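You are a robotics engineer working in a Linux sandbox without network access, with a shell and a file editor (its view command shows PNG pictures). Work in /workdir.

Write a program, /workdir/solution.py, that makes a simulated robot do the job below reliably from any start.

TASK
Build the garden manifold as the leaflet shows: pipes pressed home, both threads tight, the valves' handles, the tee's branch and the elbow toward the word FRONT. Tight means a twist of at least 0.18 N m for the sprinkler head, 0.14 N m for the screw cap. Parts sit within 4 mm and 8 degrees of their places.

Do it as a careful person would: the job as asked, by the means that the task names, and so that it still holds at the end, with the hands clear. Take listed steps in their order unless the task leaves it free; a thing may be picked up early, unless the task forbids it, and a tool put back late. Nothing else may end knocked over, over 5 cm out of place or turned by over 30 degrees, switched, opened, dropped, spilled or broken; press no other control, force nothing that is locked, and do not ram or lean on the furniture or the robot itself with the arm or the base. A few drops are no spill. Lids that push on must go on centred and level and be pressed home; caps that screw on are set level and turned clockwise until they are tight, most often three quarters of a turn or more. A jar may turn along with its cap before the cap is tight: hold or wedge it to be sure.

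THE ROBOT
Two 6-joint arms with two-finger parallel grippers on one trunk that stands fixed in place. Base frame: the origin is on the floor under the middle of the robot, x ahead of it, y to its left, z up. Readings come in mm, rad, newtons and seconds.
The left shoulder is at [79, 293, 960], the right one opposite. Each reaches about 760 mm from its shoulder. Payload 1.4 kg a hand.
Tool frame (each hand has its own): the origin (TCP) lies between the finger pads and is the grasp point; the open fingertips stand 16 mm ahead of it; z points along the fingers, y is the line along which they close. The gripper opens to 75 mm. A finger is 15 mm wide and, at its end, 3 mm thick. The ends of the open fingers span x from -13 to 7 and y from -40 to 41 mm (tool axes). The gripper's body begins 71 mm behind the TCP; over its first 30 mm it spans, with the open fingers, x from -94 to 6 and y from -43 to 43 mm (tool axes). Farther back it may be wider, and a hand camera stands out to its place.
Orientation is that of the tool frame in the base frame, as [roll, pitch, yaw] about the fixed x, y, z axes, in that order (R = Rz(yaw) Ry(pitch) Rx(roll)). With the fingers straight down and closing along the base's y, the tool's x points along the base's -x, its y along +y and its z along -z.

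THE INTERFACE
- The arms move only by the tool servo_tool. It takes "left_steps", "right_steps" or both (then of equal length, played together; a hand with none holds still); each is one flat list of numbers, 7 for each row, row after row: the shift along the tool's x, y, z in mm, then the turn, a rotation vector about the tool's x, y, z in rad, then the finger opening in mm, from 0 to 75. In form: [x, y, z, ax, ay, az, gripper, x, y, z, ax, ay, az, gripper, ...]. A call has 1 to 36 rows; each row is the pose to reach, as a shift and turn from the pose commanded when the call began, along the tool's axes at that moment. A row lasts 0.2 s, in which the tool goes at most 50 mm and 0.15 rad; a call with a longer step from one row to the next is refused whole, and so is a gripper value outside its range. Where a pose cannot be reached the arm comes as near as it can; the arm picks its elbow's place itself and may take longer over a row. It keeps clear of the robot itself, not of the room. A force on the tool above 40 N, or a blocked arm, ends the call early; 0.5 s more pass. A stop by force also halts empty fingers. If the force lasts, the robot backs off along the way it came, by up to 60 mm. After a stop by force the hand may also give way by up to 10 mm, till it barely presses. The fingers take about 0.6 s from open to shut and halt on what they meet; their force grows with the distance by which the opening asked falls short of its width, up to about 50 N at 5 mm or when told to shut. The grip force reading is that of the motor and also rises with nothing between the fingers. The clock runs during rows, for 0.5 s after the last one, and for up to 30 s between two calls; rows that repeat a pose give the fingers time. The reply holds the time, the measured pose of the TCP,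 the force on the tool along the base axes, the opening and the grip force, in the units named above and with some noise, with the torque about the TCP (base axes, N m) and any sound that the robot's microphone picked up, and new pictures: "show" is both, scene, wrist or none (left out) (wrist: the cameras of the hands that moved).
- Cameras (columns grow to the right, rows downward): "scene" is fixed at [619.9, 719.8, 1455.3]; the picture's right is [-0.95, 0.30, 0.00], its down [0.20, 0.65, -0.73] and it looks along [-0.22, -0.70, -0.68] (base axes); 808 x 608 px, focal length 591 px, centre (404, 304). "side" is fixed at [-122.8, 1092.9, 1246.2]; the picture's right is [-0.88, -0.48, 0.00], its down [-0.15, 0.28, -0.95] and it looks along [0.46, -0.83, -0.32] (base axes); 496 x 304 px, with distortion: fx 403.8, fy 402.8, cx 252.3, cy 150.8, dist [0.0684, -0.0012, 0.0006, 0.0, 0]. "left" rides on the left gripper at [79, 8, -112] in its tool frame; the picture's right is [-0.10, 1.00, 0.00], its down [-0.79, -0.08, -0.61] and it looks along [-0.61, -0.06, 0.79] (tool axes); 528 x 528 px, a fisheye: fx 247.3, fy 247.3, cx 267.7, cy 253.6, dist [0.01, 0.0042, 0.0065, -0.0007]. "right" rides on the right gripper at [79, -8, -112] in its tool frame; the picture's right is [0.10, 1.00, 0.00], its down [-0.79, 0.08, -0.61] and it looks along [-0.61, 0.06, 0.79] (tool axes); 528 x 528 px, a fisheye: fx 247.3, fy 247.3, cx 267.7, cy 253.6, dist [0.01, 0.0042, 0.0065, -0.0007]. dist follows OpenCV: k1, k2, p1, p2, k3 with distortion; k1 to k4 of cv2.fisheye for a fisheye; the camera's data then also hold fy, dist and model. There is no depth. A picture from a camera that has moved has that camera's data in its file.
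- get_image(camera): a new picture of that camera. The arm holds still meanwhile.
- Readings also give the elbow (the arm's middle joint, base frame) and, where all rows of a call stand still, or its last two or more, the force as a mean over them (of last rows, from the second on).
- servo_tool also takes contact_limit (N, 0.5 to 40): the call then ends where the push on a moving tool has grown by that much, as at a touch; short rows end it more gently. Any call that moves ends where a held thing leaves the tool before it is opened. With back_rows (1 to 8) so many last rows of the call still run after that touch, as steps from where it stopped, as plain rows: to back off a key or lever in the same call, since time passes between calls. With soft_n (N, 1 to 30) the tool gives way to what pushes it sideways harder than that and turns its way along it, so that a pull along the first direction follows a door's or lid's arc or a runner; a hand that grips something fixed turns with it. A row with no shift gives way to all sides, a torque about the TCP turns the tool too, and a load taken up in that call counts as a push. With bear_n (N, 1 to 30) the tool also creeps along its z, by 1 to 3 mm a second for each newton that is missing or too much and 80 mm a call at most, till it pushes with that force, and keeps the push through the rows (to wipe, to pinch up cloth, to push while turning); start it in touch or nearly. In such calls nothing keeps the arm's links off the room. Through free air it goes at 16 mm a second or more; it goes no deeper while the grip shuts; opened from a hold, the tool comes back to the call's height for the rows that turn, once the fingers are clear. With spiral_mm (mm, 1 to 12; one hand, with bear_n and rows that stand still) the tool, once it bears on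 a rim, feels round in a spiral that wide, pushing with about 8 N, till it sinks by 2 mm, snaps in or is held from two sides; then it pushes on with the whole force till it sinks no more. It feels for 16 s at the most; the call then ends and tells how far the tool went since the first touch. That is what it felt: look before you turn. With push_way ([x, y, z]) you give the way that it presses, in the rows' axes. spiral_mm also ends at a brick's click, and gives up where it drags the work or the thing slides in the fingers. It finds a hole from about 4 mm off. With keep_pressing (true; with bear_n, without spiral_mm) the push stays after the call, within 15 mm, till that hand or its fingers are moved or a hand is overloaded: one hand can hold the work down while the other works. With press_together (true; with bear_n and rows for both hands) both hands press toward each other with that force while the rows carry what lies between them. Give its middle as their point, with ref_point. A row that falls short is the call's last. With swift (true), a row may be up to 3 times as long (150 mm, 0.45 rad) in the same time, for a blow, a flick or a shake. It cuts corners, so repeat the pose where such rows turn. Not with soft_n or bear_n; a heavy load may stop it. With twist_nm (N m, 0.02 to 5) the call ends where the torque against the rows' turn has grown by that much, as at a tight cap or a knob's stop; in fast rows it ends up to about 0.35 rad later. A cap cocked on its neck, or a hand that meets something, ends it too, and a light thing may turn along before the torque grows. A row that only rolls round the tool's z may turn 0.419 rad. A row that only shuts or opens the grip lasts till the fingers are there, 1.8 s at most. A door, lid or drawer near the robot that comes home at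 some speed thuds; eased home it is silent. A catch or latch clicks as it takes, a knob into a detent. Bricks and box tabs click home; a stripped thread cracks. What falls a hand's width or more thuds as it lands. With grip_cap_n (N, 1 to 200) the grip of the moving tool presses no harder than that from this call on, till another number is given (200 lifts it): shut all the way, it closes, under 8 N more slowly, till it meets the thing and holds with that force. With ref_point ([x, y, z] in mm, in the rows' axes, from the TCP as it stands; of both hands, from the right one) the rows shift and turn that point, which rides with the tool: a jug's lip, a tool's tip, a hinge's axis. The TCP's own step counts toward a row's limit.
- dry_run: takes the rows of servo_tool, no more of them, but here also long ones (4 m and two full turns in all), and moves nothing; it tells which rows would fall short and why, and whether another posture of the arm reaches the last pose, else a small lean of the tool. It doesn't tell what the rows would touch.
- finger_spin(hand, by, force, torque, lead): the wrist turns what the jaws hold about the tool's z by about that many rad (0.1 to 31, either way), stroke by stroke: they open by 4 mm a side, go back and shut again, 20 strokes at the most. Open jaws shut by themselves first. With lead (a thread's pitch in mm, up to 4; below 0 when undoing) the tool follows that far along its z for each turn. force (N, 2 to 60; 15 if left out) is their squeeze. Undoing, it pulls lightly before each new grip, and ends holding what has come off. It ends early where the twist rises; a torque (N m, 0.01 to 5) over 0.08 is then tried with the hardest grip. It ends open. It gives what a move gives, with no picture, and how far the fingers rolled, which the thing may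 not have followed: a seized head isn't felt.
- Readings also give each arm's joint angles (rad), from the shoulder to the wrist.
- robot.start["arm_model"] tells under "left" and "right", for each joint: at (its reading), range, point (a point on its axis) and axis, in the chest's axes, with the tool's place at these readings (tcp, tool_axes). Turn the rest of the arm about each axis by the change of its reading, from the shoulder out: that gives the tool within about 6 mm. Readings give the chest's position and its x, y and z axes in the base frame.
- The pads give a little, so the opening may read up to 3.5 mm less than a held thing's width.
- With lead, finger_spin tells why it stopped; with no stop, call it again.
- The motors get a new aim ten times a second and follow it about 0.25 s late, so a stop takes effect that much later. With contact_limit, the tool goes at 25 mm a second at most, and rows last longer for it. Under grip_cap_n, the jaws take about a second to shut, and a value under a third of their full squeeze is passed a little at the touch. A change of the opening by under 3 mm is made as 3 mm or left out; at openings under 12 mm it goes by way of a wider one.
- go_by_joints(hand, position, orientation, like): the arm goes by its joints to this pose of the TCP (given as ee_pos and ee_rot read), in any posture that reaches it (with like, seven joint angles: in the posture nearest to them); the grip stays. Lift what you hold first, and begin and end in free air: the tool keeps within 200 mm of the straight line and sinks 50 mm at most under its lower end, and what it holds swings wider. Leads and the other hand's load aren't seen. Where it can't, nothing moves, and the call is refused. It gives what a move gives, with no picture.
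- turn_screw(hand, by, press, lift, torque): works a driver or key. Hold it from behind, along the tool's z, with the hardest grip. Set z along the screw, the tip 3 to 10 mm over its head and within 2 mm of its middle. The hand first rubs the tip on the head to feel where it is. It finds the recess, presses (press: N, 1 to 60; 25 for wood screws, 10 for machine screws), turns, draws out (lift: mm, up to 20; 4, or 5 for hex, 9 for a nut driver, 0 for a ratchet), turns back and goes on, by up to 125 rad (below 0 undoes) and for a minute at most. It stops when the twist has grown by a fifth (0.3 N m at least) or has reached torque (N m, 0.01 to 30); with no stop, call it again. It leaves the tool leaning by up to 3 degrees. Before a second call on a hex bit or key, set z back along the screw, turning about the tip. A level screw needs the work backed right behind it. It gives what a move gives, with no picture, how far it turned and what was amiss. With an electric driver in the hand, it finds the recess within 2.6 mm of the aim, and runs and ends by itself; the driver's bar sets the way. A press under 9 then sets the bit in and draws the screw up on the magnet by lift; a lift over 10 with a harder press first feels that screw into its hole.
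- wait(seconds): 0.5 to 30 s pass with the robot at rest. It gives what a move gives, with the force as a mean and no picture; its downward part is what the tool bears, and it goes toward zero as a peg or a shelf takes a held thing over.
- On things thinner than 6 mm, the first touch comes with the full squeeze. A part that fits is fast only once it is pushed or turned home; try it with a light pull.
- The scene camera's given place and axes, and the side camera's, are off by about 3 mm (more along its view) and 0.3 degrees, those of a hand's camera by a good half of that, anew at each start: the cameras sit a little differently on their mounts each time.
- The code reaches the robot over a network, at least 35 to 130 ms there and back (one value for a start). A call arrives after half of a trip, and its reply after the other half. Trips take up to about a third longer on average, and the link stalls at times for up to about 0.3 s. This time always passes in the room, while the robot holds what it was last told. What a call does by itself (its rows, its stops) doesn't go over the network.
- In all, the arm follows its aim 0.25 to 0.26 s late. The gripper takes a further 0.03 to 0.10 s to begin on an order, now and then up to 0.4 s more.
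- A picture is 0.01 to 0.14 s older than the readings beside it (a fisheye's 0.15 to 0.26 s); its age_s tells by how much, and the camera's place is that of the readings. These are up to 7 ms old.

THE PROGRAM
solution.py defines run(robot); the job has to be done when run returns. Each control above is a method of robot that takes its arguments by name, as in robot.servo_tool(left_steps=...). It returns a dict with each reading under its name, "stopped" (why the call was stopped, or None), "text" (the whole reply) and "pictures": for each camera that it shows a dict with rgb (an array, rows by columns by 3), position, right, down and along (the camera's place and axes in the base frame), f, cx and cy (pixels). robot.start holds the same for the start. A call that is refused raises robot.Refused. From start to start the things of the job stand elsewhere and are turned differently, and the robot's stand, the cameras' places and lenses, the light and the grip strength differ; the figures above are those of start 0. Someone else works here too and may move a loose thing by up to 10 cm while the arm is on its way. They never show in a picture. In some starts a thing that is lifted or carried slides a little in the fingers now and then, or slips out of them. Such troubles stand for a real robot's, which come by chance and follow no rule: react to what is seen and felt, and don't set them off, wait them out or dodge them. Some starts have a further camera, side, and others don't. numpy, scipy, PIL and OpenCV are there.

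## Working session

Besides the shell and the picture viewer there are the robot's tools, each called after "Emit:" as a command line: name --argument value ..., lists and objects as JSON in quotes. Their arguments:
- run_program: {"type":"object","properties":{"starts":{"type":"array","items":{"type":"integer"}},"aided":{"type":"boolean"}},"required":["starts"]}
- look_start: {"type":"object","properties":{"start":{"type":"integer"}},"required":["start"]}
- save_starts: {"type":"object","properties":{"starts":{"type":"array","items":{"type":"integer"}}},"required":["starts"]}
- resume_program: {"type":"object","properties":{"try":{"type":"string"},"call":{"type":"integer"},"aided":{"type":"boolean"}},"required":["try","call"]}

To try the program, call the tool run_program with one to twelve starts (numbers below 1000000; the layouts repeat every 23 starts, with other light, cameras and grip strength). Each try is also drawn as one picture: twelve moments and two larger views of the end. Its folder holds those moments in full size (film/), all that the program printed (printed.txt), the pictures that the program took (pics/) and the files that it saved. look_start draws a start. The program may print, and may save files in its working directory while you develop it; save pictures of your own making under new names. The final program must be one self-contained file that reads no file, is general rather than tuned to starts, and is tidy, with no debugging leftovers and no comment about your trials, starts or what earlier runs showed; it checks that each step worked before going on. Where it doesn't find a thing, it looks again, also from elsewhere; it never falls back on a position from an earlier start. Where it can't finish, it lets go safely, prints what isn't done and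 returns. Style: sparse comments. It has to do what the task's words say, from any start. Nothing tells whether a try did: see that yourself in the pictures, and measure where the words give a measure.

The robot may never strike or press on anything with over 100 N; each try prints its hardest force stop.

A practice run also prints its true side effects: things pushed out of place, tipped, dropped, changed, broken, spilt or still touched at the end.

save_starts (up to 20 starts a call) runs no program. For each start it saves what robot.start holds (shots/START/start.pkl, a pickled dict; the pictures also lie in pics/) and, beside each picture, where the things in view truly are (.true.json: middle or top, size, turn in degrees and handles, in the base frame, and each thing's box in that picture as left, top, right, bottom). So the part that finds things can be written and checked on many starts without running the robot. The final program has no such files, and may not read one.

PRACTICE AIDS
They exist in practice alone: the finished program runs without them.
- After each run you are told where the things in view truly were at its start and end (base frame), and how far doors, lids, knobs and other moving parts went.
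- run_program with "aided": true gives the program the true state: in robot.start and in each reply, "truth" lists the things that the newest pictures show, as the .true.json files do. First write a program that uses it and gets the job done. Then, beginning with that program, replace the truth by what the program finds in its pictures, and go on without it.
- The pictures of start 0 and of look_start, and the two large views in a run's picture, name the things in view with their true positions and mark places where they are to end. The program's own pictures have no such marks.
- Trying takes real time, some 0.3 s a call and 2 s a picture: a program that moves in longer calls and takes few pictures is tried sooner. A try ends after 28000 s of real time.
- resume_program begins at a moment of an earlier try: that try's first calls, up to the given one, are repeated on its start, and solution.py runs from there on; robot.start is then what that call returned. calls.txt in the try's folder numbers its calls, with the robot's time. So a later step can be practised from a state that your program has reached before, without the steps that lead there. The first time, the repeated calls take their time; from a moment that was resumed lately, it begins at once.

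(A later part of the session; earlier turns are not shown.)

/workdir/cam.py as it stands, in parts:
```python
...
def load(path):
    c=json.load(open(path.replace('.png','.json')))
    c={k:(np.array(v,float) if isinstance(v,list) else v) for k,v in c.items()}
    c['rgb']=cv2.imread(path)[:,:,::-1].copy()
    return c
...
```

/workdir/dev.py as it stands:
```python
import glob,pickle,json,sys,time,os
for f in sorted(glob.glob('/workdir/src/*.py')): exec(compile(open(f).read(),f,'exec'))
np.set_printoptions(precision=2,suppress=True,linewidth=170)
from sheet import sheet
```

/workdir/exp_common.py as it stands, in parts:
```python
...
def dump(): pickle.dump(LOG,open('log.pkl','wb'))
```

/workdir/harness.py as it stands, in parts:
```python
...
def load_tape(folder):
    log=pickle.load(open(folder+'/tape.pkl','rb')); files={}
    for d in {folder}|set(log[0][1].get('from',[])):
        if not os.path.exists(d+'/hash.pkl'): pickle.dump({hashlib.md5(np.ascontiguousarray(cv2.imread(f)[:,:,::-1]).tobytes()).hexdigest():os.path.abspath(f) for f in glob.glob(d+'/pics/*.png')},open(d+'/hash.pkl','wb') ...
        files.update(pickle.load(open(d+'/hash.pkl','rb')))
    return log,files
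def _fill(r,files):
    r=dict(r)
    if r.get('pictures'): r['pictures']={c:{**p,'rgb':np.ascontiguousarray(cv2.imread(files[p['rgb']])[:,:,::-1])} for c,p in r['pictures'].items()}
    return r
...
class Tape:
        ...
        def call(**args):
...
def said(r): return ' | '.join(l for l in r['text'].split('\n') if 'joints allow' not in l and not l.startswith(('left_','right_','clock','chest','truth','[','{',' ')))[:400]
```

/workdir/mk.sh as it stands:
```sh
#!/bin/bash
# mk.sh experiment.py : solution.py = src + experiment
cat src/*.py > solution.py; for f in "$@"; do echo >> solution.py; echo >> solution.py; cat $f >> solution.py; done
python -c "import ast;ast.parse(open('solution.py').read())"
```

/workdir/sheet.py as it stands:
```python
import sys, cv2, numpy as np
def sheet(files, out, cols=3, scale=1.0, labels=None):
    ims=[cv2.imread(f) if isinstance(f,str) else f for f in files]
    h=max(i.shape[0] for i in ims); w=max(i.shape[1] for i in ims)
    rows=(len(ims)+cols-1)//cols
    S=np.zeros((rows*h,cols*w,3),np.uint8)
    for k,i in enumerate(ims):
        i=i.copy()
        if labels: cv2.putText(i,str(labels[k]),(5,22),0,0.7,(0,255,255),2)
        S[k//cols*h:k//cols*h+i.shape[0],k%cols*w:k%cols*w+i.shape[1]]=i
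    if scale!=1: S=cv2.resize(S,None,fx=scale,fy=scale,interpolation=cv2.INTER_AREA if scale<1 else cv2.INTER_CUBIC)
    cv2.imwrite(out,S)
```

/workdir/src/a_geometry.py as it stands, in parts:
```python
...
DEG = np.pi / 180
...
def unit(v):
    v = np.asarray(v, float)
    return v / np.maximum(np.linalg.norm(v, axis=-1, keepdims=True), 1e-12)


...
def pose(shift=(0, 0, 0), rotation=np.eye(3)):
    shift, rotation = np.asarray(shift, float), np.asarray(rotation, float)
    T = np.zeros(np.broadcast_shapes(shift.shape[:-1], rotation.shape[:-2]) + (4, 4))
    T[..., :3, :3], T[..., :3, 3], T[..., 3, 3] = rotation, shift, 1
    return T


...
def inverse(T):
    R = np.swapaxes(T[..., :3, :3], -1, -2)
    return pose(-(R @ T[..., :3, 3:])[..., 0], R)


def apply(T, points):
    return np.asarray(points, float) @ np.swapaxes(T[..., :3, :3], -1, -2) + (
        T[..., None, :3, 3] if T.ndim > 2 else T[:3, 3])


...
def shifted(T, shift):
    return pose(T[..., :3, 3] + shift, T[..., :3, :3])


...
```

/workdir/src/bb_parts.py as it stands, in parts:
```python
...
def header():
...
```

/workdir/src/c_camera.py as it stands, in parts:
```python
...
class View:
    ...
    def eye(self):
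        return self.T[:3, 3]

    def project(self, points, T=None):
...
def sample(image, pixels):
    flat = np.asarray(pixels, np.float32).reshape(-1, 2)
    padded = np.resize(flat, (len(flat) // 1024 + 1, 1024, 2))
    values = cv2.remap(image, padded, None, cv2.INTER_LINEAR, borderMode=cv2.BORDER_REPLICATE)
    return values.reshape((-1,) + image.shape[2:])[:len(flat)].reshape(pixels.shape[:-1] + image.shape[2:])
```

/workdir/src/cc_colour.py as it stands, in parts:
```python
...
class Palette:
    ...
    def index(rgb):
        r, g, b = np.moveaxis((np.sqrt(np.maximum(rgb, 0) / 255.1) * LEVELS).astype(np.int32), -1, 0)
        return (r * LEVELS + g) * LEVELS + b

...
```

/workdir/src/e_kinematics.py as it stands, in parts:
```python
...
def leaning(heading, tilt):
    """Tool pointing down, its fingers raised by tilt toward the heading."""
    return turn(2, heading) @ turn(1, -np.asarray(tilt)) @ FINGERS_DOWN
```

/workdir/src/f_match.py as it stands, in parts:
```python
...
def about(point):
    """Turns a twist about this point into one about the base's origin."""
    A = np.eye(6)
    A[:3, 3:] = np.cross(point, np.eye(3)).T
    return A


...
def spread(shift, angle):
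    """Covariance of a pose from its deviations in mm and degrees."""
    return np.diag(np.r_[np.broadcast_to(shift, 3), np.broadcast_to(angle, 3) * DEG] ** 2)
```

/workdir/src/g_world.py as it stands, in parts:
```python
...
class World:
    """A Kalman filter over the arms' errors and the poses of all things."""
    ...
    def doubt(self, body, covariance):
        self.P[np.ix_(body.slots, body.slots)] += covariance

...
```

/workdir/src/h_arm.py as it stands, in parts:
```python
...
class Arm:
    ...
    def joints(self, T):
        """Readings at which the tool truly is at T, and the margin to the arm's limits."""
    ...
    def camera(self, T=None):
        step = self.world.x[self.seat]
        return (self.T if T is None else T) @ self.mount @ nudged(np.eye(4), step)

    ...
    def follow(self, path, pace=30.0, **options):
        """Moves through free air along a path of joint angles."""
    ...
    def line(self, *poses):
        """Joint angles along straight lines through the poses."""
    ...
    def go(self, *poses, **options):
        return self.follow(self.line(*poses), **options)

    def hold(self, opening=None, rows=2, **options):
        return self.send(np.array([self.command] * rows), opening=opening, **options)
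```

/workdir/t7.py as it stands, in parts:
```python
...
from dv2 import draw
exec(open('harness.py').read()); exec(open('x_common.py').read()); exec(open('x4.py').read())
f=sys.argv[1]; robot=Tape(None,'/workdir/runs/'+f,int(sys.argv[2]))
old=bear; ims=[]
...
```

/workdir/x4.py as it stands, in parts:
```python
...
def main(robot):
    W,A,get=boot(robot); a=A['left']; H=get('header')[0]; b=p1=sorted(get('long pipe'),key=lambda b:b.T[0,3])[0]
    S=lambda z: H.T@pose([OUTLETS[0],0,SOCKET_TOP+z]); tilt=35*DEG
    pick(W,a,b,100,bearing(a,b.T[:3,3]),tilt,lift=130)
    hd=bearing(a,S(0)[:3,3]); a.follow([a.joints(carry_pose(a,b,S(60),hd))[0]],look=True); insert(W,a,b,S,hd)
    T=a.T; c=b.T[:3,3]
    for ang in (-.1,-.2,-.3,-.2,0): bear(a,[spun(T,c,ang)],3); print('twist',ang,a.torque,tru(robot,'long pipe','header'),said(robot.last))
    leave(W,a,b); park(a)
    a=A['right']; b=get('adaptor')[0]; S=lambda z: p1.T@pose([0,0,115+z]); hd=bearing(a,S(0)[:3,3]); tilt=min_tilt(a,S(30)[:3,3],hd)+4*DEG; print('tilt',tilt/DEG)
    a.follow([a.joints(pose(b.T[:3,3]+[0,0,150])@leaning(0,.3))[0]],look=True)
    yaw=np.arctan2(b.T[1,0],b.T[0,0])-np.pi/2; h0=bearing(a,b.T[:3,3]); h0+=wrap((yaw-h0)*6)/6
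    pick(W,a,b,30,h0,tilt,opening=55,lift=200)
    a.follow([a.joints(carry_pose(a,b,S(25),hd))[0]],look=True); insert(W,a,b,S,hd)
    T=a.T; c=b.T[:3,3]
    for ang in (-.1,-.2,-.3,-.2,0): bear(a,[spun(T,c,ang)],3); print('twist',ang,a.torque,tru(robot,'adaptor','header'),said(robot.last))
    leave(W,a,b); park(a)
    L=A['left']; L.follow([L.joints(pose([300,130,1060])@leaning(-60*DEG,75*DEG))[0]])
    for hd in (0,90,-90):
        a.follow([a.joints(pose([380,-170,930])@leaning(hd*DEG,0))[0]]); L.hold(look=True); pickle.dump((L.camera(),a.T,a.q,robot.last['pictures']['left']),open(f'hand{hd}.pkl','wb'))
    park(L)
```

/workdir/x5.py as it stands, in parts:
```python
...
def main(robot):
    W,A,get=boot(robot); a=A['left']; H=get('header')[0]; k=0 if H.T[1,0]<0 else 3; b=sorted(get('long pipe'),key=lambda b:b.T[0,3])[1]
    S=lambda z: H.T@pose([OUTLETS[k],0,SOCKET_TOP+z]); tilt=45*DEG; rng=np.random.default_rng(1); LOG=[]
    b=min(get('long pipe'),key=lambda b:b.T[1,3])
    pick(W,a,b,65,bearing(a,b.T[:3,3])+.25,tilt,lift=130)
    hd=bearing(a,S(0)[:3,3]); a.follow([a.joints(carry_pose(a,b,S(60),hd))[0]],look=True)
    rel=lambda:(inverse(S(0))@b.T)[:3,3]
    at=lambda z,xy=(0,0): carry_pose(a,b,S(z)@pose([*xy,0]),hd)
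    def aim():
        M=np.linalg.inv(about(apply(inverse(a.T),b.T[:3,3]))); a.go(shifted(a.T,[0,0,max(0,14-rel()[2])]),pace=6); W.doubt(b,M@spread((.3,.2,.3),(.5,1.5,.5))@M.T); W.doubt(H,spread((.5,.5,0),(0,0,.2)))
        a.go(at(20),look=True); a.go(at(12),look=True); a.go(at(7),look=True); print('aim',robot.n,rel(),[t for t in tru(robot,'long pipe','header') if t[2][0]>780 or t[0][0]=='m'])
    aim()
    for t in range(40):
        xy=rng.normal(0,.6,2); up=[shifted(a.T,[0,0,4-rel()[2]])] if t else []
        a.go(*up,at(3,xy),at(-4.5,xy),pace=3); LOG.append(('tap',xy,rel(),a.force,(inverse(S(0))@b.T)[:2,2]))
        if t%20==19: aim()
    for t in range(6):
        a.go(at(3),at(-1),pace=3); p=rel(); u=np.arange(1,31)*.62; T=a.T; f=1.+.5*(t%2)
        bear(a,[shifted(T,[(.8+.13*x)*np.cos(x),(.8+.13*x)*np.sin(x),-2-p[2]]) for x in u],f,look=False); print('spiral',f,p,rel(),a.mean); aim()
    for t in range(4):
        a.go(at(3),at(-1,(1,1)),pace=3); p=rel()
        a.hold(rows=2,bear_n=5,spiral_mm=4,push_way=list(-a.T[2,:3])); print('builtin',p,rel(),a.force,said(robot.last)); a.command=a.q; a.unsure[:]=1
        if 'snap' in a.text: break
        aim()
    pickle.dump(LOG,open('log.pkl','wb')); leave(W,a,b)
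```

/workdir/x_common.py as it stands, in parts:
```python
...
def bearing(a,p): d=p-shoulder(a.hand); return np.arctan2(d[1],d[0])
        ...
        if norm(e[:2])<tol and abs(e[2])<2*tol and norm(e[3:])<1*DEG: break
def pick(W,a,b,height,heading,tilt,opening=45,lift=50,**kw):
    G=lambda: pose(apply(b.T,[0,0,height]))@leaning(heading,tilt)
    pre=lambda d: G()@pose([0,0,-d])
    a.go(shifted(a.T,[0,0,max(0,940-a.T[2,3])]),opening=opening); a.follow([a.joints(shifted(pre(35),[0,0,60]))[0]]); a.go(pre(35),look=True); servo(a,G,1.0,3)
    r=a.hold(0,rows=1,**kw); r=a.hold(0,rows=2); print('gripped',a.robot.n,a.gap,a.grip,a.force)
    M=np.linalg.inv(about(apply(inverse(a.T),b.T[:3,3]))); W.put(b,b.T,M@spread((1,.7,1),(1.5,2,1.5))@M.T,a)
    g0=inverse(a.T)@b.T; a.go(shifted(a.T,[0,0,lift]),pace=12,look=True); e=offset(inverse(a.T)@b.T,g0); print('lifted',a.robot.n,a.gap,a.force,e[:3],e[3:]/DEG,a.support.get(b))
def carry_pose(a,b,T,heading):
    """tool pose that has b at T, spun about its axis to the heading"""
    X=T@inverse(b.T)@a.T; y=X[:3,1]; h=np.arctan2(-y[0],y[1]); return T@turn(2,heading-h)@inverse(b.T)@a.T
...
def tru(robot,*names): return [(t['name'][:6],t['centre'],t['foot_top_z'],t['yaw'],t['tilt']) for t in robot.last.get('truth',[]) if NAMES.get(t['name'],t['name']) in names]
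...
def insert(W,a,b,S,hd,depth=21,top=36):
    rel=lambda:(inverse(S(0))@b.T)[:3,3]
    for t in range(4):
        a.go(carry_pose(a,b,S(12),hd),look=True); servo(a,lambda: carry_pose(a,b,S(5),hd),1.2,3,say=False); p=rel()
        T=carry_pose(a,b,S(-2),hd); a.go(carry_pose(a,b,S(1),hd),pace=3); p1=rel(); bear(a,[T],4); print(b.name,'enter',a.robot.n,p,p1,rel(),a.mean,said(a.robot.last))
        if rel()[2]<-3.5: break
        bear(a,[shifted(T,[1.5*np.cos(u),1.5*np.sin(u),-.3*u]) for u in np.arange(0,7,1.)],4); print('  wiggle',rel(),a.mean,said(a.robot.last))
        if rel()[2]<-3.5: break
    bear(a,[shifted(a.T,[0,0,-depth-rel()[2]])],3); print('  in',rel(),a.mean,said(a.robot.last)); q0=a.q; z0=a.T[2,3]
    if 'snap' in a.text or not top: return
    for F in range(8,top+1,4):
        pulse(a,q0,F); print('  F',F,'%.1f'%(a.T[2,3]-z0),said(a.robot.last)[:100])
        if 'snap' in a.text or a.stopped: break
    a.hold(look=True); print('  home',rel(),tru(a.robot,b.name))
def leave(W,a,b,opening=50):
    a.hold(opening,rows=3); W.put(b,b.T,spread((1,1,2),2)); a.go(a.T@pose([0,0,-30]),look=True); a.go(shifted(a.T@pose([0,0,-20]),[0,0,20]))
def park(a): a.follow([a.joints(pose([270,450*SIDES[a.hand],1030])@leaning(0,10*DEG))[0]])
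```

```bash
cd /workdir; for s in 60 50 53; do grep -v servo runs/018_start$s/out.txt | sed "s/\[('manifo', //; s/\[720.0, 813.0\], //; s/('long p', //" | cut -c1-130 | head -$((s==60?25:14)); done; python - <<'E'
from dev import *
for s in (60,50,53):
    L=pickle.load(open(f'runs/018_start{s}/log.pkl','rb'))
    print(s,' '.join('(%.1f %.1f|%.1f)'%tuple(l[2]) for l in L))
E
```

```text
gripped 19 20.8 50.0 [ 0.7 -0.2 -0.3]
lifted 20 20.8 [-0.4  0.   0.4] [-1.68 -0.72  0.02] [-0.15 -1.24 -0.03] (np.float64(0.6347780047917404), np.float64(231.7798054666
aim 25 [-0.83  0.01  6.6 ] [520.0, -40.0, 767.0], -90.0, 0), [521.0, 130.0, 856.0], [799.0, 914.0], -113.0, 1)]
aim 49 [ 0.09 -0.88  5.8 ] [519.0, -40.0, 767.0], -90.0, 0), [519.0, 130.0, 856.0], [798.0, 914.0], -114.0, 1)]
aim 73 [-0.59 -2.35  5.02] [519.0, -40.0, 767.0], -90.0, 0), [517.0, 131.0, 855.0], [797.0, 913.0], -114.0, 1)]
spiral 1.0 [ 0.49 -0.5  -1.08] [ 0.75 -0.9  -6.61] [-1.47  0.84 -0.21]
aim 79 [-0.16 -0.    5.93] [518.0, -39.0, 767.0], -90.0, 0), [518.0, 130.0, 856.0], [798.0, 914.0], -114.0, 1)]
spiral 1.5 [ 0.41 -0.12  0.01] [ 0.13 -1.84 -8.89] [-1.17  0.16 -0.25]
aim 85 [-0.4  -0.66  6.05] [518.0, -39.0, 767.0], -89.0, 0), [516.0, 131.0, 856.0], [798.0, 914.0], -114.0, 1)]
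spiral 1.0 [-0.08  0.89 -0.5 ] [ 0.1  -1.11 -8.4 ] [-0.67  0.12 -0.34]
aim 91 [ 0.35 -1.24  6.08] [517.0, -39.0, 767.0], -89.0, 0), [515.0, 130.0, 856.0], [798.0, 914.0], -114.0, 1)]
spiral 1.5 [ 1.07 -0.04 -1.  ] [  0.5   -1.97 -10.04] [-1.19 -0.06 -0.07]
aim 97 [ 0.75 -0.25  7.19] [516.0, -39.0, 767.0], -89.0, 0), [514.0, 130.0, 857.0], [800.0, 915.0], -114.0, 1)]
spiral 1.0 [ 0.48 -0.5  -0.5 ] [ 0.64 -1.25 -6.45] [-1.07 -0.04 -0.23]
aim 103 [-0.22 -1.81  5.43] [516.0, -39.0, 767.0], -89.0, 0), [512.0, 131.0, 856.0], [798.0, 913.0], -114.0, 1)]
spiral 1.5 [ 0.77 -0.87 -1.05] [ 1.03 -2.33 -9.34] [-0.95  0.25  0.36]
aim 109 [ 0.47 -0.61  5.86] [515.0, -39.0, 767.0], -89.0, 0), [512.0, 130.0, 856.0], [798.0, 914.0], -114.0, 2)]
builtin [-0.23 -0.35 -1.25] [  3.29   7.02 -22.52] [1.7 0.6 5. ] the left tool went since the first touch: [2.0, 0.2, -3.8]
aim 115 [ 0.08 -2.74  4.6 ] [507.0, -38.0, 767.0], -87.0, 0), [508.0, 131.0, 854.0], [796.0, 912.0], -114.0, 3)]
builtin [0.81 0.74 1.14] [  6.15  14.74 -53.76] [ 0.2 -0.3  0.6] the left tool went since the first touch: [4.3, -1.2, -55.1] | st
aim 121 [0.3  1.13 7.96] [504.0, -37.0, 767.0], -86.0, 0), [510.0, 131.0, 858.0], [800.0, 915.0], -114.0, 2)]
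builtin [0.36 1.11 1.24] [  5.87  16.11 -54.08] [ 0.7  0.8 -0.8] the left tool went since the first touch: [6.2, -1.4, -55.3] | st
aim 127 [-0.37 -1.44  6.81] [504.0, -37.0, 767.0], -86.0, 0), [506.0, 132.0, 856.0], [798.0, 914.0], -114.0, 2)]
builtin [0.65 2.45 1.15] [  7.19  18.48 -55.79] [-2.5  0.2  4.6] the left tool went since the first touch: [1.8, 0.7, -0.2]
aim 133 [-2.01  0.46  8.55] [497.0, -38.0, 767.0], -84.0, 0), [507.0, 133.0, 858.0], [800.0, 916.0], -114.0, 3)]
gripped 20 20.8 60.0 [0.1 1.1 0.1]
lifted 21 20.8 [-0.6  1.1 -0.8] [-0.6  0.1 -1.2] [-0.68 -0.3   0.58] (np.float64(0.57996421758416), np.float64(236.11526044028298)
aim 26 [-0.64  0.19  5.91] [533.0, 53.0, 767.0], -91.0, 0), [538.0, 224.0, 855.0], [798.0, 913.0], -119.0, 0)]
aim 50 [-0.42 -1.03  5.77] [533.0, 54.0, 767.0], -91.0, 0), [537.0, 224.0, 855.0], [797.0, 913.0], -119.0, 1)]
aim 74 [-0.92 -2.63  4.66] [533.0, 54.0, 767.0], -91.0, 0), [536.0, 224.0, 854.0], [796.0, 912.0], -119.0, 2)]
spiral 1.0 [-0.36 -0.12  0.06] [  0.16  -2.4  -10.11] [-1.46  0.25 -0.43]
aim 80 [-0.29 -3.05  4.54] [532.0, 54.0, 767.0], -91.0, 0), [535.0, 224.0, 854.0], [796.0, 912.0], -119.0, 2)]
spiral 1.5 [-0.47 -0.74  0.09] [  0.23  -4.17 -10.34] [-1.96  0.14 -0.09]
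aim 86 [ 0.16 -1.84  3.76] [531.0, 54.0, 767.0], -91.0, 0), [533.0, 224.0, 853.0], [795.0, 911.0], -119.0, 1)]
spiral 1.0 [ 0.74 -1.12 -1.97] [ 0.25 -2.45 -6.9 ] [-1.32  0.15 -0.13]
aim 92 [-0.48 -1.17  6.74] [530.0, 54.0, 767.0], -91.0, 0), [533.0, 224.0, 856.0], [798.0, 914.0], -119.0, 2)]
spiral 1.5 [-0.02  0.34  0.83] [  0.13  -2.76 -11.37] [-1.06 -0.36 -0.68]
aim 98 [-1.37 -8.08  2.6 ] [525.0, 56.0, 768.0], [720.0, 817.0], -90.0, 0), [526.0, 225.0, 853.0], [795.0, 911.0], -118.0, 2)]
spiral 1.0 [ 2.11 14.87 15.72] [ 3.69 22.05  3.05] [-1.39  0.29  0.03]
gripped 20 20.7 52.7 [ 0.  -0.2  1. ]
lifted 21 20.7 [ 0.9 -1.  -0.7] [-0.75 -1.07 -0.57] [-0.44 -0.56  0.1 ] (np.float64(0.571667115463307), np.float64(233.76538220597
aim 26 [0.63 0.19 6.9 ] [441.0, 121.0, 767.0], -90.0, 0), [442.0, 290.0, 857.0], [799.0, 914.0], -122.0, 1)]
aim 50 [-0.58 -0.57  6.12] [440.0, 121.0, 767.0], -89.0, 0), [441.0, 291.0, 856.0], [798.0, 914.0], -123.0, 2)]
aim 74 [ 0.05 -1.53  6.26] [440.0, 121.0, 767.0], -89.0, 0), [439.0, 291.0, 856.0], [798.0, 914.0], -123.0, 2)]
spiral 1.0 [ 0.14 -0.22 -1.41] [ 1.54 -1.79 -6.1 ] [-1.47 -0.06  0.03]
aim 80 [-0.56 -0.91  6.51] [439.0, 121.0, 767.0], -89.0, 0), [438.0, 292.0, 856.0], [798.0, 914.0], -123.0, 2)]
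spiral 1.5 [ 0.13 -0.49 -0.69] [ 0.43 -4.24 -7.39] [-0.69  0.35 -0.46]
aim 86 [ 0.29 -0.64  7.2 ] [437.0, 121.0, 767.0], -89.0, 0), [435.0, 291.0, 857.0], [799.0, 915.0], -123.0, 2)]
spiral 1.0 [-0.15 -0.53 -0.91] [ 0.31 -1.93 -8.23] [-1.07  0.15 -0.17]
aim 92 [ 0.81 -1.28  5.91] [436.0, 121.0, 767.0], -89.0, 0), [433.0, 290.0, 856.0], [798.0, 914.0], -123.0, 2)]
spiral 1.5 [ 0.71 -0.07 -0.16] [ 0.29 -2.75 -8.26] [-1.79 -0.2   0.46]
aim 98 [0.13 0.18 7.64] [433.0, 121.0, 767.0], -88.0, 0), [430.0, 291.0, 858.0], [800.0, 915.0], -123.0, 1)]
spiral 1.0 [-1.2   2.71  1.28] [-0.03  7.55  0.35] [-1.74 -0.4   2.22]
60 (0.1 2.1|-0.2) (0.1 0.3|-3.7) (0.6 -0.0|-4.1) (0.7 0.1|-4.0) (-0.0 0.1|-3.9) (0.7 1.0|-1.1) (1.1 1.3|-1.1) (1.0 1.5|-0.9) (0.9 1.4|-1.0) (0.8 2.0|-0.5) (0.9 1.5|-1.0) (0.5 0.7|-5.3) (0.3 0.4|-4.7) (-0.2 0.2|-6.2) (-0.4 0.2|-5.9) (0.4 -0.2|-5.5) (0.4 1.0|-1.0) (-0.3 -0.0|-7.2) (-0.0 -0.5|-4.2) (-0.6 -0.0|-7.2) (0.5 -0.6|-3.2) (1.1 1.9|0.5) (1.1 0.1|-1.4) (0.9 0.0|-1.4) (2.8 5.4|0.4) (0.3 -0.3|-5.4) (0.4 -0.3|-6.7) (0.2 -0.5|-4.3) (0.8 -0.9|-5.7) (0.3 -0.7|-5.3) (-0.5 0.1|-1.5) (0.2 -0.9|-6.7) (0.1 -0.8|-5.3) (0.8 -1.1|-5.2) (0.3 1.0|-0.1) (0.6 0.1|-1.0) (0.6 0.6|-1.0) (-0.3 0.1|-7.5) (0.6 0.4|-1.3) (0.5 -0.9|-5.6)
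50 (-0.7 0.1|0.4) (-0.1 1.2|0.1) (0.1 0.4|-6.2) (0.4 1.4|-0.0) (-0.1 2.7|0.1) (-0.1 1.6|-7.9) (0.4 2.2|-0.7) (0.0 2.2|-0.6) (-0.4 1.7|-6.4) (0.5 1.1|-4.9) (-0.3 1.2|-4.6) (-0.0 0.8|-5.8) (-0.3 0.7|-4.3) (-0.2 0.5|-4.3) (0.6 0.3|-5.5) (0.5 0.2|-3.4) (-0.2 -0.0|-4.9) (-0.2 -0.4|-5.0) (-0.2 -0.7|-4.9) (-0.1 1.2|0.4) (-0.1 -1.3|-3.9) (-0.4 0.3|0.7) (-0.1 -1.5|-6.4) (0.2 0.1|0.2) (0.3 -0.6|-6.7) (-0.1 -0.4|-0.6) (-0.3 -0.8|-6.1) (0.1 1.3|0.0) (0.3 -0.6|-6.6) (-0.0 0.0|-0.6) (-0.6 -0.4|-7.9) (-0.2 -0.6|-6.1) (-0.7 -0.2|-5.6) (-0.2 2.5|1.0) (-0.1 0.3|-6.2) (0.0 0.4|-6.2) (-0.1 -0.1|-7.1) (-0.2 1.8|0.4) (-0.3 0.4|-5.7) (-1.1 -0.0|-5.1)
53 (-0.1 1.3|-0.1) (-0.3 -0.1|-4.2) (0.5 0.2|-4.6) (0.1 1.7|-0.0) (-0.2 0.2|-5.3) (0.5 2.9|0.1) (-0.3 0.7|-4.9) (-1.0 0.9|-6.6) (-0.5 0.6|-2.1) (-0.6 0.8|-4.8) (-0.6 0.7|-4.6) (-0.4 0.8|-4.9) (-1.7 0.6|-4.0) (-0.9 -0.1|-4.0) (-0.7 1.5|-0.1) (0.7 -0.2|-5.8) (-0.6 0.0|-6.0) (-0.6 -0.4|-4.6) (-0.2 -0.5|-5.7) (-0.7 -0.4|-4.6) (-1.0 -1.0|-4.2) (-0.3 -0.7|-5.3) (-0.0 0.9|0.0) (0.3 -0.8|-6.5) (-0.2 2.4|0.6) (-0.1 -0.1|-5.8) (-0.2 1.1|-0.9) (0.4 0.7|-4.6) (0.3 0.6|-5.1) (-0.1 0.6|-5.6) (-0.6 0.6|-3.5) (0.6 0.4|-1.0) (-0.3 0.4|-5.6) (-0.1 0.6|-5.3) (-0.3 0.6|-6.2) (0.2 0.4|-4.8) (-0.2 0.3|-5.3) (0.1 0.2|-5.5) (-0.3 0.1|-5.0) (-0.3 0.0|-4.3)
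```

```bash
cd /workdir
python - <<'E'
s=open('x_common.py').read()
a=s.index("    for t in range(4):\n        a.go(carry_pose"); b=s.index("    if 'snap' in a.text or not top")
s=s[:a]+'''    at=lambda z,xy=(0,0): carry_pose(a,b,S(z)@pose([*xy,0]),hd); rng=np.random.default_rng(2)
    for t in range(15):
        if t%5==0:
            if t: a.go(shifted(a.T,[0,0,10]),pace=6); loosen(W,a,b)
            a.go(at(18),look=True); a.go(at(11),look=True); a.go(at(6),look=True)
        a.go(*([shifted(a.T,[0,0,4-rel()[2]])] if t%5 else []),at(3),at(-5,rng.normal(0,.5,2)*(t>0)),pace=3); print(b.name,'tap',a.robot.n,rel(),a.force,said(a.robot.last))
        if rel()[2]<-3.2: break
    else: raise Exception('no entry')
    a.go(shifted(a.T,[0,0,-depth-rel()[2]]),pace=3); loosen(W,a,b); a.hold(look=True); print('  in',rel(),a.force,said(a.robot.last),tru(a.robot,b.name)); q0=a.q; z0=a.T[2,3]
'''+s[b:]
s=s.replace("    a.hold(look=True); print('  home'","    loosen(W,a,b); a.hold(look=True); print('  home'")
s=s.replace("def pick(W,a,b,height,heading,tilt,opening=45,lift=50,**kw):\n    G=lambda: pose(apply(b.T,[0,0,height]))@leaning(heading,tilt)","def pick(W,a,b,height,heading,tilt,opening=45,lift=50,deep=0,**kw):\n    G=lambda: pose(apply(b.T,[0,0,height]))@leaning(heading,tilt)@pose([0,0,-deep])")
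s+='''def loosen(W,a,b):
    M=np.linalg.inv(about(apply(inverse(a.T),b.T[:3,3]))); W.doubt(b,M@spread((.7,.3,.7),(1,2,1))@M.T)
    for x in W.bodies:
        if x.name=='header' or (x.T[2,3]>760 and not x.holder): W.doubt(x,spread((1.5,1.5,.1),(.3,.3,.3)))
'''
open('x_common.py','w').write(s)
s=open('x4.py').read()
s=s.replace("tilt=35*DEG","tilt=45*DEG").replace("sorted(get('long pipe'),key=lambda b:b.T[0,3])[0]","min(get('long pipe'),key=lambda b:b.T[1,3])").replace("pick(W,a,b,100,bearing(a,b.T[:3,3]),","pick(W,a,b,65,bearing(a,b.T[:3,3])+.25,").replace("tru(robot,'long pipe','header')","[t for t in tru(robot,'long pipe','header') if t[1][1]<200]")
s=s[:s.index("    leave(W,a,b); park(a)\n    L=")]+'''    leave(W,a,b); ad=b; b=get('washer')[0]; S=lambda z: ad.T@pose([0,0,46.4+z])
    a.follow([a.joints(pose(b.T[:3,3]+[0,0,230])@leaning(0,.5))[0]])
    pick(W,a,b,1.5,0,tilt,opening=45,lift=220,deep=10,grip_cap_n=4); print(tru(robot,'washer'))
    a.follow([a.joints(carry_pose(a,b,S(25),hd))[0]],look=True); insert(W,a,b,S,hd,8,0); leave(W,a,b,40); print('washer',tru(robot,'washer','adaptor'))
    b=get('sprinkler head')[0]; a.follow([a.joints(pose(b.T[:3,3]+[0,0,230])@leaning(0,.5))[0]])
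    pick(W,a,b,10,0,tilt,opening=48,lift=220,deep=6,grip_cap_n=200)
    a.follow([a.joints(carry_pose(a,b,S(25),hd))[0]],look=True); insert(W,a,b,S,hd,6,0); leave(W,a,b,48); print('sprinkler',tru(robot,'sprinkler head','adaptor')); park(a)
    L=A['left']; L.follow([L.joints(pose([300,130,1060])@leaning(-60*DEG,75*DEG))[0]])
    for hd in (0,90,-90):
        a.follow([a.joints(pose([350,-130,950])@leaning(hd*DEG,0))[0]]); L.hold(rows=1,show='wrist'); pickle.dump((L.camera(),a.T,a.q,robot.last['pictures']['left']),open(f'hand{hd}.pkl','wb'))
    park(a); park(L)
'''
open('x4.py','w').write(s)
E
./mk.sh harness.py x_common.py x4.py
```

```text
(no output)
```

Emit:
run_program --starts '[60,55]' --aided true

```text
start 60: the program ran to its end; ended at 290 s after 132 calls; force stops 0; side effects: adaptor is still touched; nozzle washer is still touched; picture: runs/019_start60/film.png
truly, at the start (base frame, mm): manifold header middle [520.0, -40.0, 767.0], turned -90.0 degrees; threaded adaptor middle [414.0, -252.0, 743.0], turned -154.0 degrees; rubber washer middle [377.0, -356.0, 738.0], turned -90.0 degrees; blue-handled stop valve middle [552.0, -356.0, 768.0], turned -90.0 degrees; red-handled stop valve middle [552.0, -411.0, 768.0], turned -90.0 degrees; banded tee middle [548.0, -466.0, 768.0], turned -90.0 degrees; hose tail middle [491.0, -366.0, 756.0], turned -20.0 degrees; spout elbow middle [454.0, -438.0, 756.0], turned -90.0 degrees; stop end middle [430.0, -484.0, 744.0], turned -94.0 degrees; long pipe middle [541.0, 325.0, 786.0], turned -84.0 degrees; short pipe middle [478.0, 318.0, 769.0], turned -84.0 degrees; short pipe middle [451.0, 251.0, 769.0], turned -84.0 degrees; long pipe middle [514.0, 258.0, 786.0], turned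 -84.0 degrees; sprinkler head middle [377.0, -411.0, 751.0], turned -90.0 degrees; screw cap middle [365.0, -504.0, 738.0], turned 60.0 degrees; stub pipe middle [352.0, 306.0, 760.0], turned -84.0 degrees
truly, at the end (base frame, mm): manifold header middle [527.0, -29.0, 767.0], turned -91.0 degrees; threaded adaptor middle [531.0, 141.0, 885.0], turned -124.0 degrees; rubber washer middle [520.0, 132.0, 899.0], turned -53.0 degrees; blue-handled stop valve middle [552.0, -356.0, 768.0], turned -90.0 degrees; red-handled stop valve middle [552.0, -411.0, 768.0], turned -90.0 degrees; banded tee middle [548.0, -466.0, 768.0], turned -90.0 degrees; hose tail middle [491.0, -366.0, 756.0], turned -20.0 degrees; spout elbow middle [454.0, -438.0, 756.0], turned -90.0 degrees; stop end middle [430.0, -484.0, 744.0], turned -94.0 degrees; long pipe middle [540.0, 325.0, 786.0], turned -84.0 degrees; short pipe middle [478.0, 318.0, 769.0], turned -84.0 degrees; short pipe middle [451.0, 251.0, 769.0], turned -84.0 degrees; long pipe middle [531.0, 141.0, 828.0], turned -115.0 degrees; sprinkler head middle [377.0, -411.0, 751.0], turned -90.0 degrees; screw cap middle [365.0, -504.0, 738.0], turned 60.0 degrees; stub pipe middle [352.0, 306.0, 760.0], turned -84.0 degrees
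CRASH

start 55: the program ran to its end; ended at 171 s after 80 calls; force stops 0; side effects: adaptor is still touched; picture: runs/019_start55/film.png
truly, at the start (base frame, mm): manifold header middle [499.0, -37.0, 767.0], turned -93.0 degrees; threaded adaptor middle [438.0, -327.0, 752.0], turned -46.0 degrees; rubber washer middle [377.0, -356.0, 738.0], turned -90.0 degrees; blue-handled stop valve middle [552.0, -356.0, 768.0], turned -90.0 degrees; red-handled stop valve middle [552.0, -411.0, 768.0], turned -90.0 degrees; banded tee middle [548.0, -466.0, 768.0], turned -90.0 degrees; hose tail middle [469.0, -383.0, 756.0], turned -90.0 degrees; spout elbow middle [454.0, -438.0, 756.0], turned -90.0 degrees; stop end middle [325.0, -291.0, 734.0], turned -124.0 degrees; long pipe middle [559.0, 312.0, 786.0], turned -90.0 degrees; short pipe middle [496.0, 312.0, 769.0], turned -90.0 degrees; short pipe middle [463.0, 248.0, 769.0], turned -90.0 degrees; long pipe middle [526.0, 248.0, 786.0], turned -90.0 degrees; sprinkler head middle [377.0, -411.0, 751.0], turned -90.0 degrees; screw cap middle [391.0, -492.0, 738.0], turned 29.0 degrees; stub pipe middle [370.0, 312.0, 760.0], turned -90.0 degrees
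truly, at the end (base frame, mm): manifold header middle [499.0, -36.0, 767.0], turned -93.0 degrees; threaded adaptor middle [511.0, 135.0, 908.0], turned 14.0 degrees; rubber washer middle [377.0, -356.0, 738.0], turned -90.0 degrees; blue-handled stop valve middle [552.0, -356.0, 768.0], turned -90.0 degrees; red-handled stop valve middle [552.0, -411.0, 768.0], turned -90.0 degrees; banded tee middle [548.0, -466.0, 768.0], turned -90.0 degrees; hose tail middle [469.0, -383.0, 756.0], turned -90.0 degrees; spout elbow middle [454.0, -438.0, 756.0], turned -90.0 degrees; stop end middle [325.0, -291.0, 734.0], turned -124.0 degrees; long pipe middle [559.0, 312.0, 786.0], turned -90.0 degrees; short pipe middle [496.0, 312.0, 769.0], turned -90.0 degrees; short pipe middle [463.0, 248.0, 769.0], turned -90.0 degrees; long pipe middle [510.0, 134.0, 828.0], turned -120.0 degrees; sprinkler head middle [377.0, -411.0, 751.0], turned -90.0 degrees; screw cap middle [391.0, -492.0, 738.0], turned 29.0 degrees; stub pipe middle [370.0, 312.0, 760.0], turned -90.0 degrees
CRASH
```

```bash
cd /workdir; for s in 60 55; do grep -v "servo\|^  File\|^    " runs/019_start$s/out.txt | sed "s/\[('manifo', //; s/\[720.0, 813.0\], //; s/('long p', //; s/\.0\b//g" | cut -c1-150 | head -$((s==60?52:30)); done
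```

```text
gripped 20 21.1 49.7 [-0.5 -0.4  0.1]
lifted 21 21.1 [-0.1  0.1 -0.9] [-0.96 -0.15 -0.57] [-0.13 -0.66  0.11] (np.float64(0.6124033664011574), np.float64(230.2528991074035))
long pipe tap 26 [ 0.01  0.04 -2.4 ] [0.  0.3 0.8] 
long pipe tap 27 [-0.45  0.12 -3.95] [-0.1 -0.7  0.4] 
  in [ -0.13  -0.77 -21.12] [-1.  -0.3  1. ]  [[540, 325, 786], [729, 844], -84, 0), ('long p', [520, 130, 829], [771, 886], -113, 0)]
  F 8 -0.4 
  F 12 -0.3 
  F 16 -0.4 
  F 20 -1.5 heard: snap
  home [  0.36  -0.2  -22.53] [[540, 325, 786], [729, 844], -84, 0), ('long p', [520, 130, 828], [770, 885], -113, 0)]
twist -0.1 [ 0.   -0.06  0.4 ] [520, -40, 767], -90, 0), [520, 130, 828], [770, 885], -114, 0)] 
twist -0.2 [-0.03  0.06  0.26] [520, -40, 767], -90, 0), [520, 130, 828], [770, 885], -114, 0)] 
twist -0.3 [-0.04 -0.02  0.32] [520, -40, 767], -90, 0), [520, 130, 828], [770, 885], -114, 0)] 
twist -0.2 [-0.09  0.12 -0.26] [520, -40, 767], -90, 0), [520, 130, 828], [770, 885], -113, 0)] 
twist 0 [ 0.08 -0.02 -0.3 ] [519, -40, 767], -90, 0), [519, 130, 828], [770, 885], -113, 0)] 
tilt 48
gripped 52 30.4 49.9 [-0.5  0.6  1.3]
lifted 53 30.4 [ 0.1  0.4 -0.3] [-0.03 -0.48 -0.02] [ 0.45  0.08 -0.49] (np.float64(0.5025922224972473), np.float64(244.0178545593903))
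adaptor tap 58 [-2.9   3.8   0.26] [0.9 0.7 2.1] 
adaptor tap 59 [-0.13  1.71 -0.19] [0.7 0.  2.5] 
adaptor tap 60 [-0.14  0.46 -0.33] [0.  0.4 3.1] 
adaptor tap 61 [ 0.08  1.07 -0.59] [-0.7 -0.5  4. ] 
adaptor tap 62 [-0.29  1.31 -0.87] [-0.4 -0.9  4.1] 
adaptor tap 67 [-0.04  0.98 -0.81] [-0.3  0.7  3.7] 
adaptor tap 68 [ 0.27  0.63 -1.18] [-1.3 -0.4  1.7] 
adaptor tap 69 [-0.14  0.57 -1.79] [-0.3 -0.8  4. ] 
adaptor tap 70 [-0.3   0.35 -2.64] [ 0.1 -1.7  5.3] 
adaptor tap 71 [-0.48  0.36 -1.73] [-1.8 -0.6  3.4] 
adaptor tap 76 [-0.4   1.38 -1.09] [-1.1 -1.   3.8] 
adaptor tap 77 [-1.03  1.92 -0.05] [-1.4 -0.5  3.2] 
adaptor tap 78 [-0.84  1.46 -0.58] [-0.9  0.2  3.3] 
adaptor tap 79 [ 0.07  0.33 -1.34] [1.6 2.  0.4] 
adaptor tap 80 [ 0.49  0.05 -5.71] [ 0.2 -0.1 -0.7] 
  in [  0.12   0.04 -20.93] [-0.1  0.3  0.5]  [('thread', [518, 130, 887], [863, 911], -107, 1)]
  F 8 -2.2 
  F 12 -2.8 
  F 16 -2.7 
  F 20 -2.9 
  F 24 -4.4 stops so far: 1 | stopped in row 10 (right hand): the arm was blocked; the commanded pose is now the
  home [  0.45  -0.37 -23.54] [('thread', [519, 130, 885], [861, 908], -107, 0)]
twist -0.1 [-0.05  0.07  0.01] [519, -40, 767], -90, 0), ('thread', [519, 130, 885], [862, 908], -112, 0)] stops so far: 1
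twist -0.2 [-0.01  0.03  0.04] [519, -40, 767], -90, 0), ('thread', [519, 130, 885], [862, 908], -118, 0)] stops so far: 1
twist -0.3 [0.   0.08 0.06] [519, -40, 767], -90, 0), ('thread', [519, 130, 885], [862, 908], -124, 0)] stops so far: 1
twist -0.2 [ 0.02  0.02 -0.05] [519, -40, 767], -90, 0), ('thread', [519, 131, 885], [862, 908], -119, 0)] stops so far: 1
twist 0 [-0.03  0.03 -0.01] [519, -40, 767], -90, 0), ('thread', [519, 131, 885], [862, 908], -108, 0)] stops so far: 1
gripped 104 19.8 3.8 [0.2 0.6 0.7]
lifted 105 19.8 [1.4 0.1 0. ] [-0.11 -0.06 -0.1 ] [ 0.24  0.63 -0.26] (np.float64(0.6180743160260763), np.float64(66.22932715424288))
[('rubber', [378, -357, 959], [957, 961], -90, 0)]
washer tap 110 [-5.1   2.93 21.56] [-0.7 -1.5  2. ] stops so far: 1
washer tap 111 [-7.85  5.64 20.22] [2.2 1.2 5.1] stops so far: 1
washer tap 112 [-9.44  5.51 20.21] [2.  1.3 6.1] stops so far: 1
washer tap 113 [-9.7   6.2  19.26] [1.1 0.5 7. ] stops so far: 1
gripped 20 20.7 49.6 [-0.7 -0.2  0.3]
lifted 21 20.7 [-0.3 -0.4 -1.4] [-0.93 -0.48 -0.19] [-0.2  -0.85  0.15] (np.float64(0.5251673915340227), np.float64(237.83071553336526))
long pipe tap 26 [0.27 0.23 0.15] [-3.2  1.1  6.6] 
long pipe tap 27 [0.66 3.56 0.43] [-2.8  1.3  6. ] 
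long pipe tap 28 [ 0.43  1.61 -7.31] [-0.6  0.6 -0.6] 
  in [ -0.3   -0.9  -19.85] [-1.2  0.4  3.1]  [[559, 312, 786], [729, 844], -90, 0), ('long p', [511, 132, 829], [771, 887], -119, 2)]
  F 8 -0.9 
  F 12 -0.9 
  F 16 -0.8 
  F 20 -2.1 heard: snap
  home [ -1.02  -2.71 -21.72] [[559, 312, 786], [729, 844], -90, 0), ('long p', [510, 133, 828], [770, 885], -119, 0)]
twist -0.1 [0.09 0.   0.61] [500, -36, 767], -93, 0), [509, 133, 828], [770, 885], -120, 0)] 
twist -0.2 [0.05 0.09 0.55] [499, -36, 767], -93, 0), [510, 133, 828], [770, 885], -120, 0)] 
twist -0.3 [0.09 0.06 0.33] [499, -36, 767], -93, 0), [510, 134, 828], [770, 885], -120, 0)] 
twist -0.2 [-0.24  0.2  -0.69] [499, -36, 767], -93, 0), [509, 133, 828], [770, 885], -120, 0)] 
twist 0 [-0.01  0.01 -0.34] [499, -36, 767], -93, 0), [510, 133, 828], [770, 885], -120, 0)] 
tilt 48
gripped 52 30.3 50 [-0.3  0.4 -0.5]
lifted 53 30.3 [-0.2 -0.2 -0.9] [ 0.1   0.99 -0.73] [-0.37  0.77  0.43] (np.float64(0.4608001201731539), np.float64(261.354910284178))
adaptor tap 58 [-0.3   1.58  0.36] [1.9 1.1 1.4] 
adaptor tap 59 [-0.67  1.49  0.12] [ 1.5 -0.2  2. ] 
adaptor tap 60 [ 0.11  0.72 -0.07] [1.1 0.2 3.2] 
adaptor tap 61 [-0.64  0.96 -0.74] [-1.8 -1.5  4.9] 
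adaptor tap 62 [-0.14  1.15 -0.48] [0.6 0.4 4. ] 
adaptor tap 67 [-1.16  1.72  1.21] [3.1 2.6 0.5] 
adaptor tap 68 [-3.36  2.04  0.46] [-0.5  0.   2.2] 
adaptor tap 69 [-2.9   2.13  0.44] [1.2 0.3 2.7] 
adaptor tap 70 [-1.1   1.52 -0.27] [ 0.6 -0.4  4.7] 
adaptor tap 71 [-1.24  1.39 -0.68] [-1.4 -1.2  4.7] 
adaptor tap 76 [ 0.64  0.27 -0.84] [1.8 2.5 1. ] 
```

```bash
cd /workdir; cat > pv.py <<'E'
# pv.py run call[,call..] [zoom half cx cy] : wrist pictures of these calls
from dev import *
exec(open('harness.py').read())
log,files=load_tape('/workdir/runs/'+sys.argv[1]); z,half,cx,cy=[float(x) for x in (sys.argv[3:]+['2','80','267','220'][len(sys.argv)-3:])]; ims=[]
for n in map(int,sys.argv[2].split(',')):
    while isinstance(log[n][2],str) or not log[n][2].get('pictures'): n+=1
    for c,p in _fill(log[n][2],files)['pictures'].items():
        im=(255*(p['rgb'][:,:,::-1]/255)**.75).astype(np.uint8)[int(max(cy-half,0)):int(cy+half),int(max(cx-half,0)):int(cx+half)]
        im=cv2.resize(im,None,fx=z,fy=z,interpolation=cv2.INTER_CUBIC); cv2.putText(im,f'{n}{c[0]}',(3,14),0,.5,(0,255,0)); ims.append(im)
k=max(1,min(len(ims),int(1100/ims[0].shape[1]))); ims+=[ims[0]*0]*(-len(ims)%k)
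cv2.imwrite('v/a.png',np.vstack([np.hstack(ims[i:i+k]) for i in range(0,len(ims),k)]))
E
python pv.py 019_start60 57,66,101,105,107,109 3 60 267 215
```

```text
(no output)
```

View /workdir/v/a.png

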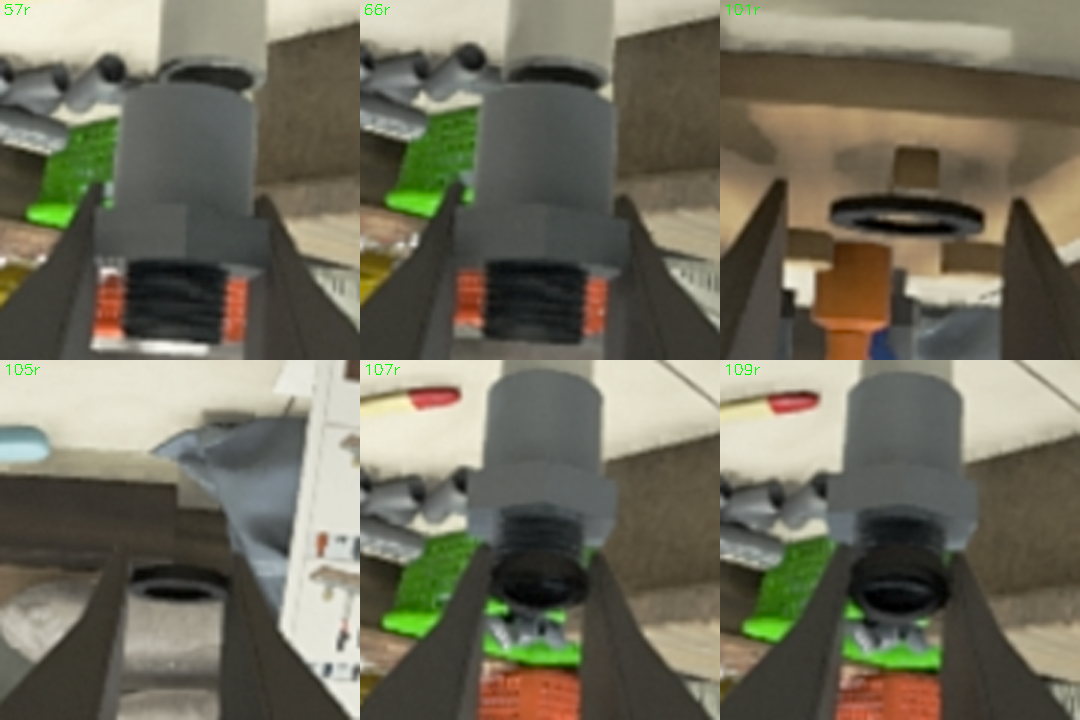

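```bash
cd /workdir
cat > t8.py <<'E'
from dev import *
from dv2 import draw
exec(open('harness.py').read()); exec(open('x_common.py').read()); exec(open('x4.py').read())
robot=Tape(None,'/workdir/runs/019_start60',108); V={}
oo=World.observe
def ob(self,arm,view,skip=()):
    r=oo(self,arm,view,skip); V[robot.n]=(view,{b.name:b.T.copy() for b in self.bodies}); return r
World.observe=ob
import io,contextlib
with contextlib.redirect_stdout(io.StringIO()):
    try: main(robot)
    except TapeEnd: pass
print(list(V))
def rect(n,T,ax,half=22,s=10):
    v=V[n][0]; g=np.arange(-half,half,1/s); u,w=np.meshgrid(g,g); p=T[:3,3]+u[...,None]*ax[0]+w[...,None]*ax[1]
    im=(255*(sample(v.rgb,v.project(p))/255)**.55).astype(np.uint8)[:,:,::-1].copy()
    for k in range(-20,21,5): cv2.line(im,((half+k)*s,half*s-4),((half+k)*s,half*s+4),(0,255,0))
    return im
ims=[]
for n in (10,11): ims.append(rect(n,V[n][1]['washer']@pose([0,0,3]),np.eye(3)[:2]))
for n,z in ((53,35),(106,35)):
    T=V[n][1]['adaptor']@pose([0,0,z]); d=unit(T[:3,3]-V[n][0].eye); e=unit(np.cross(d,T[:3,2])); ims.append(rect(n,T,[e,-T[:3,2]]))
cv2.imwrite('v/a.png',np.vstack([np.hstack(ims[:2]),np.hstack(ims[2:])]))
E
python t8.py
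```

```text
[4, 5, 6, 7, 8, 9, 10, 11, 12, 15, 16, 17, 18, 21, 22, 23, 24, 25, 29, 34, 35, 36, 37, 38, 39, 41, 44, 47, 48, 49, 50, 53, 54, 55, 56, 57, 64, 65, 66, 73, 74, 75, 82, 88, 89, 90, 91, 92, 93, 95, 100, 101, 102, 105, 106, 107, 108]
```

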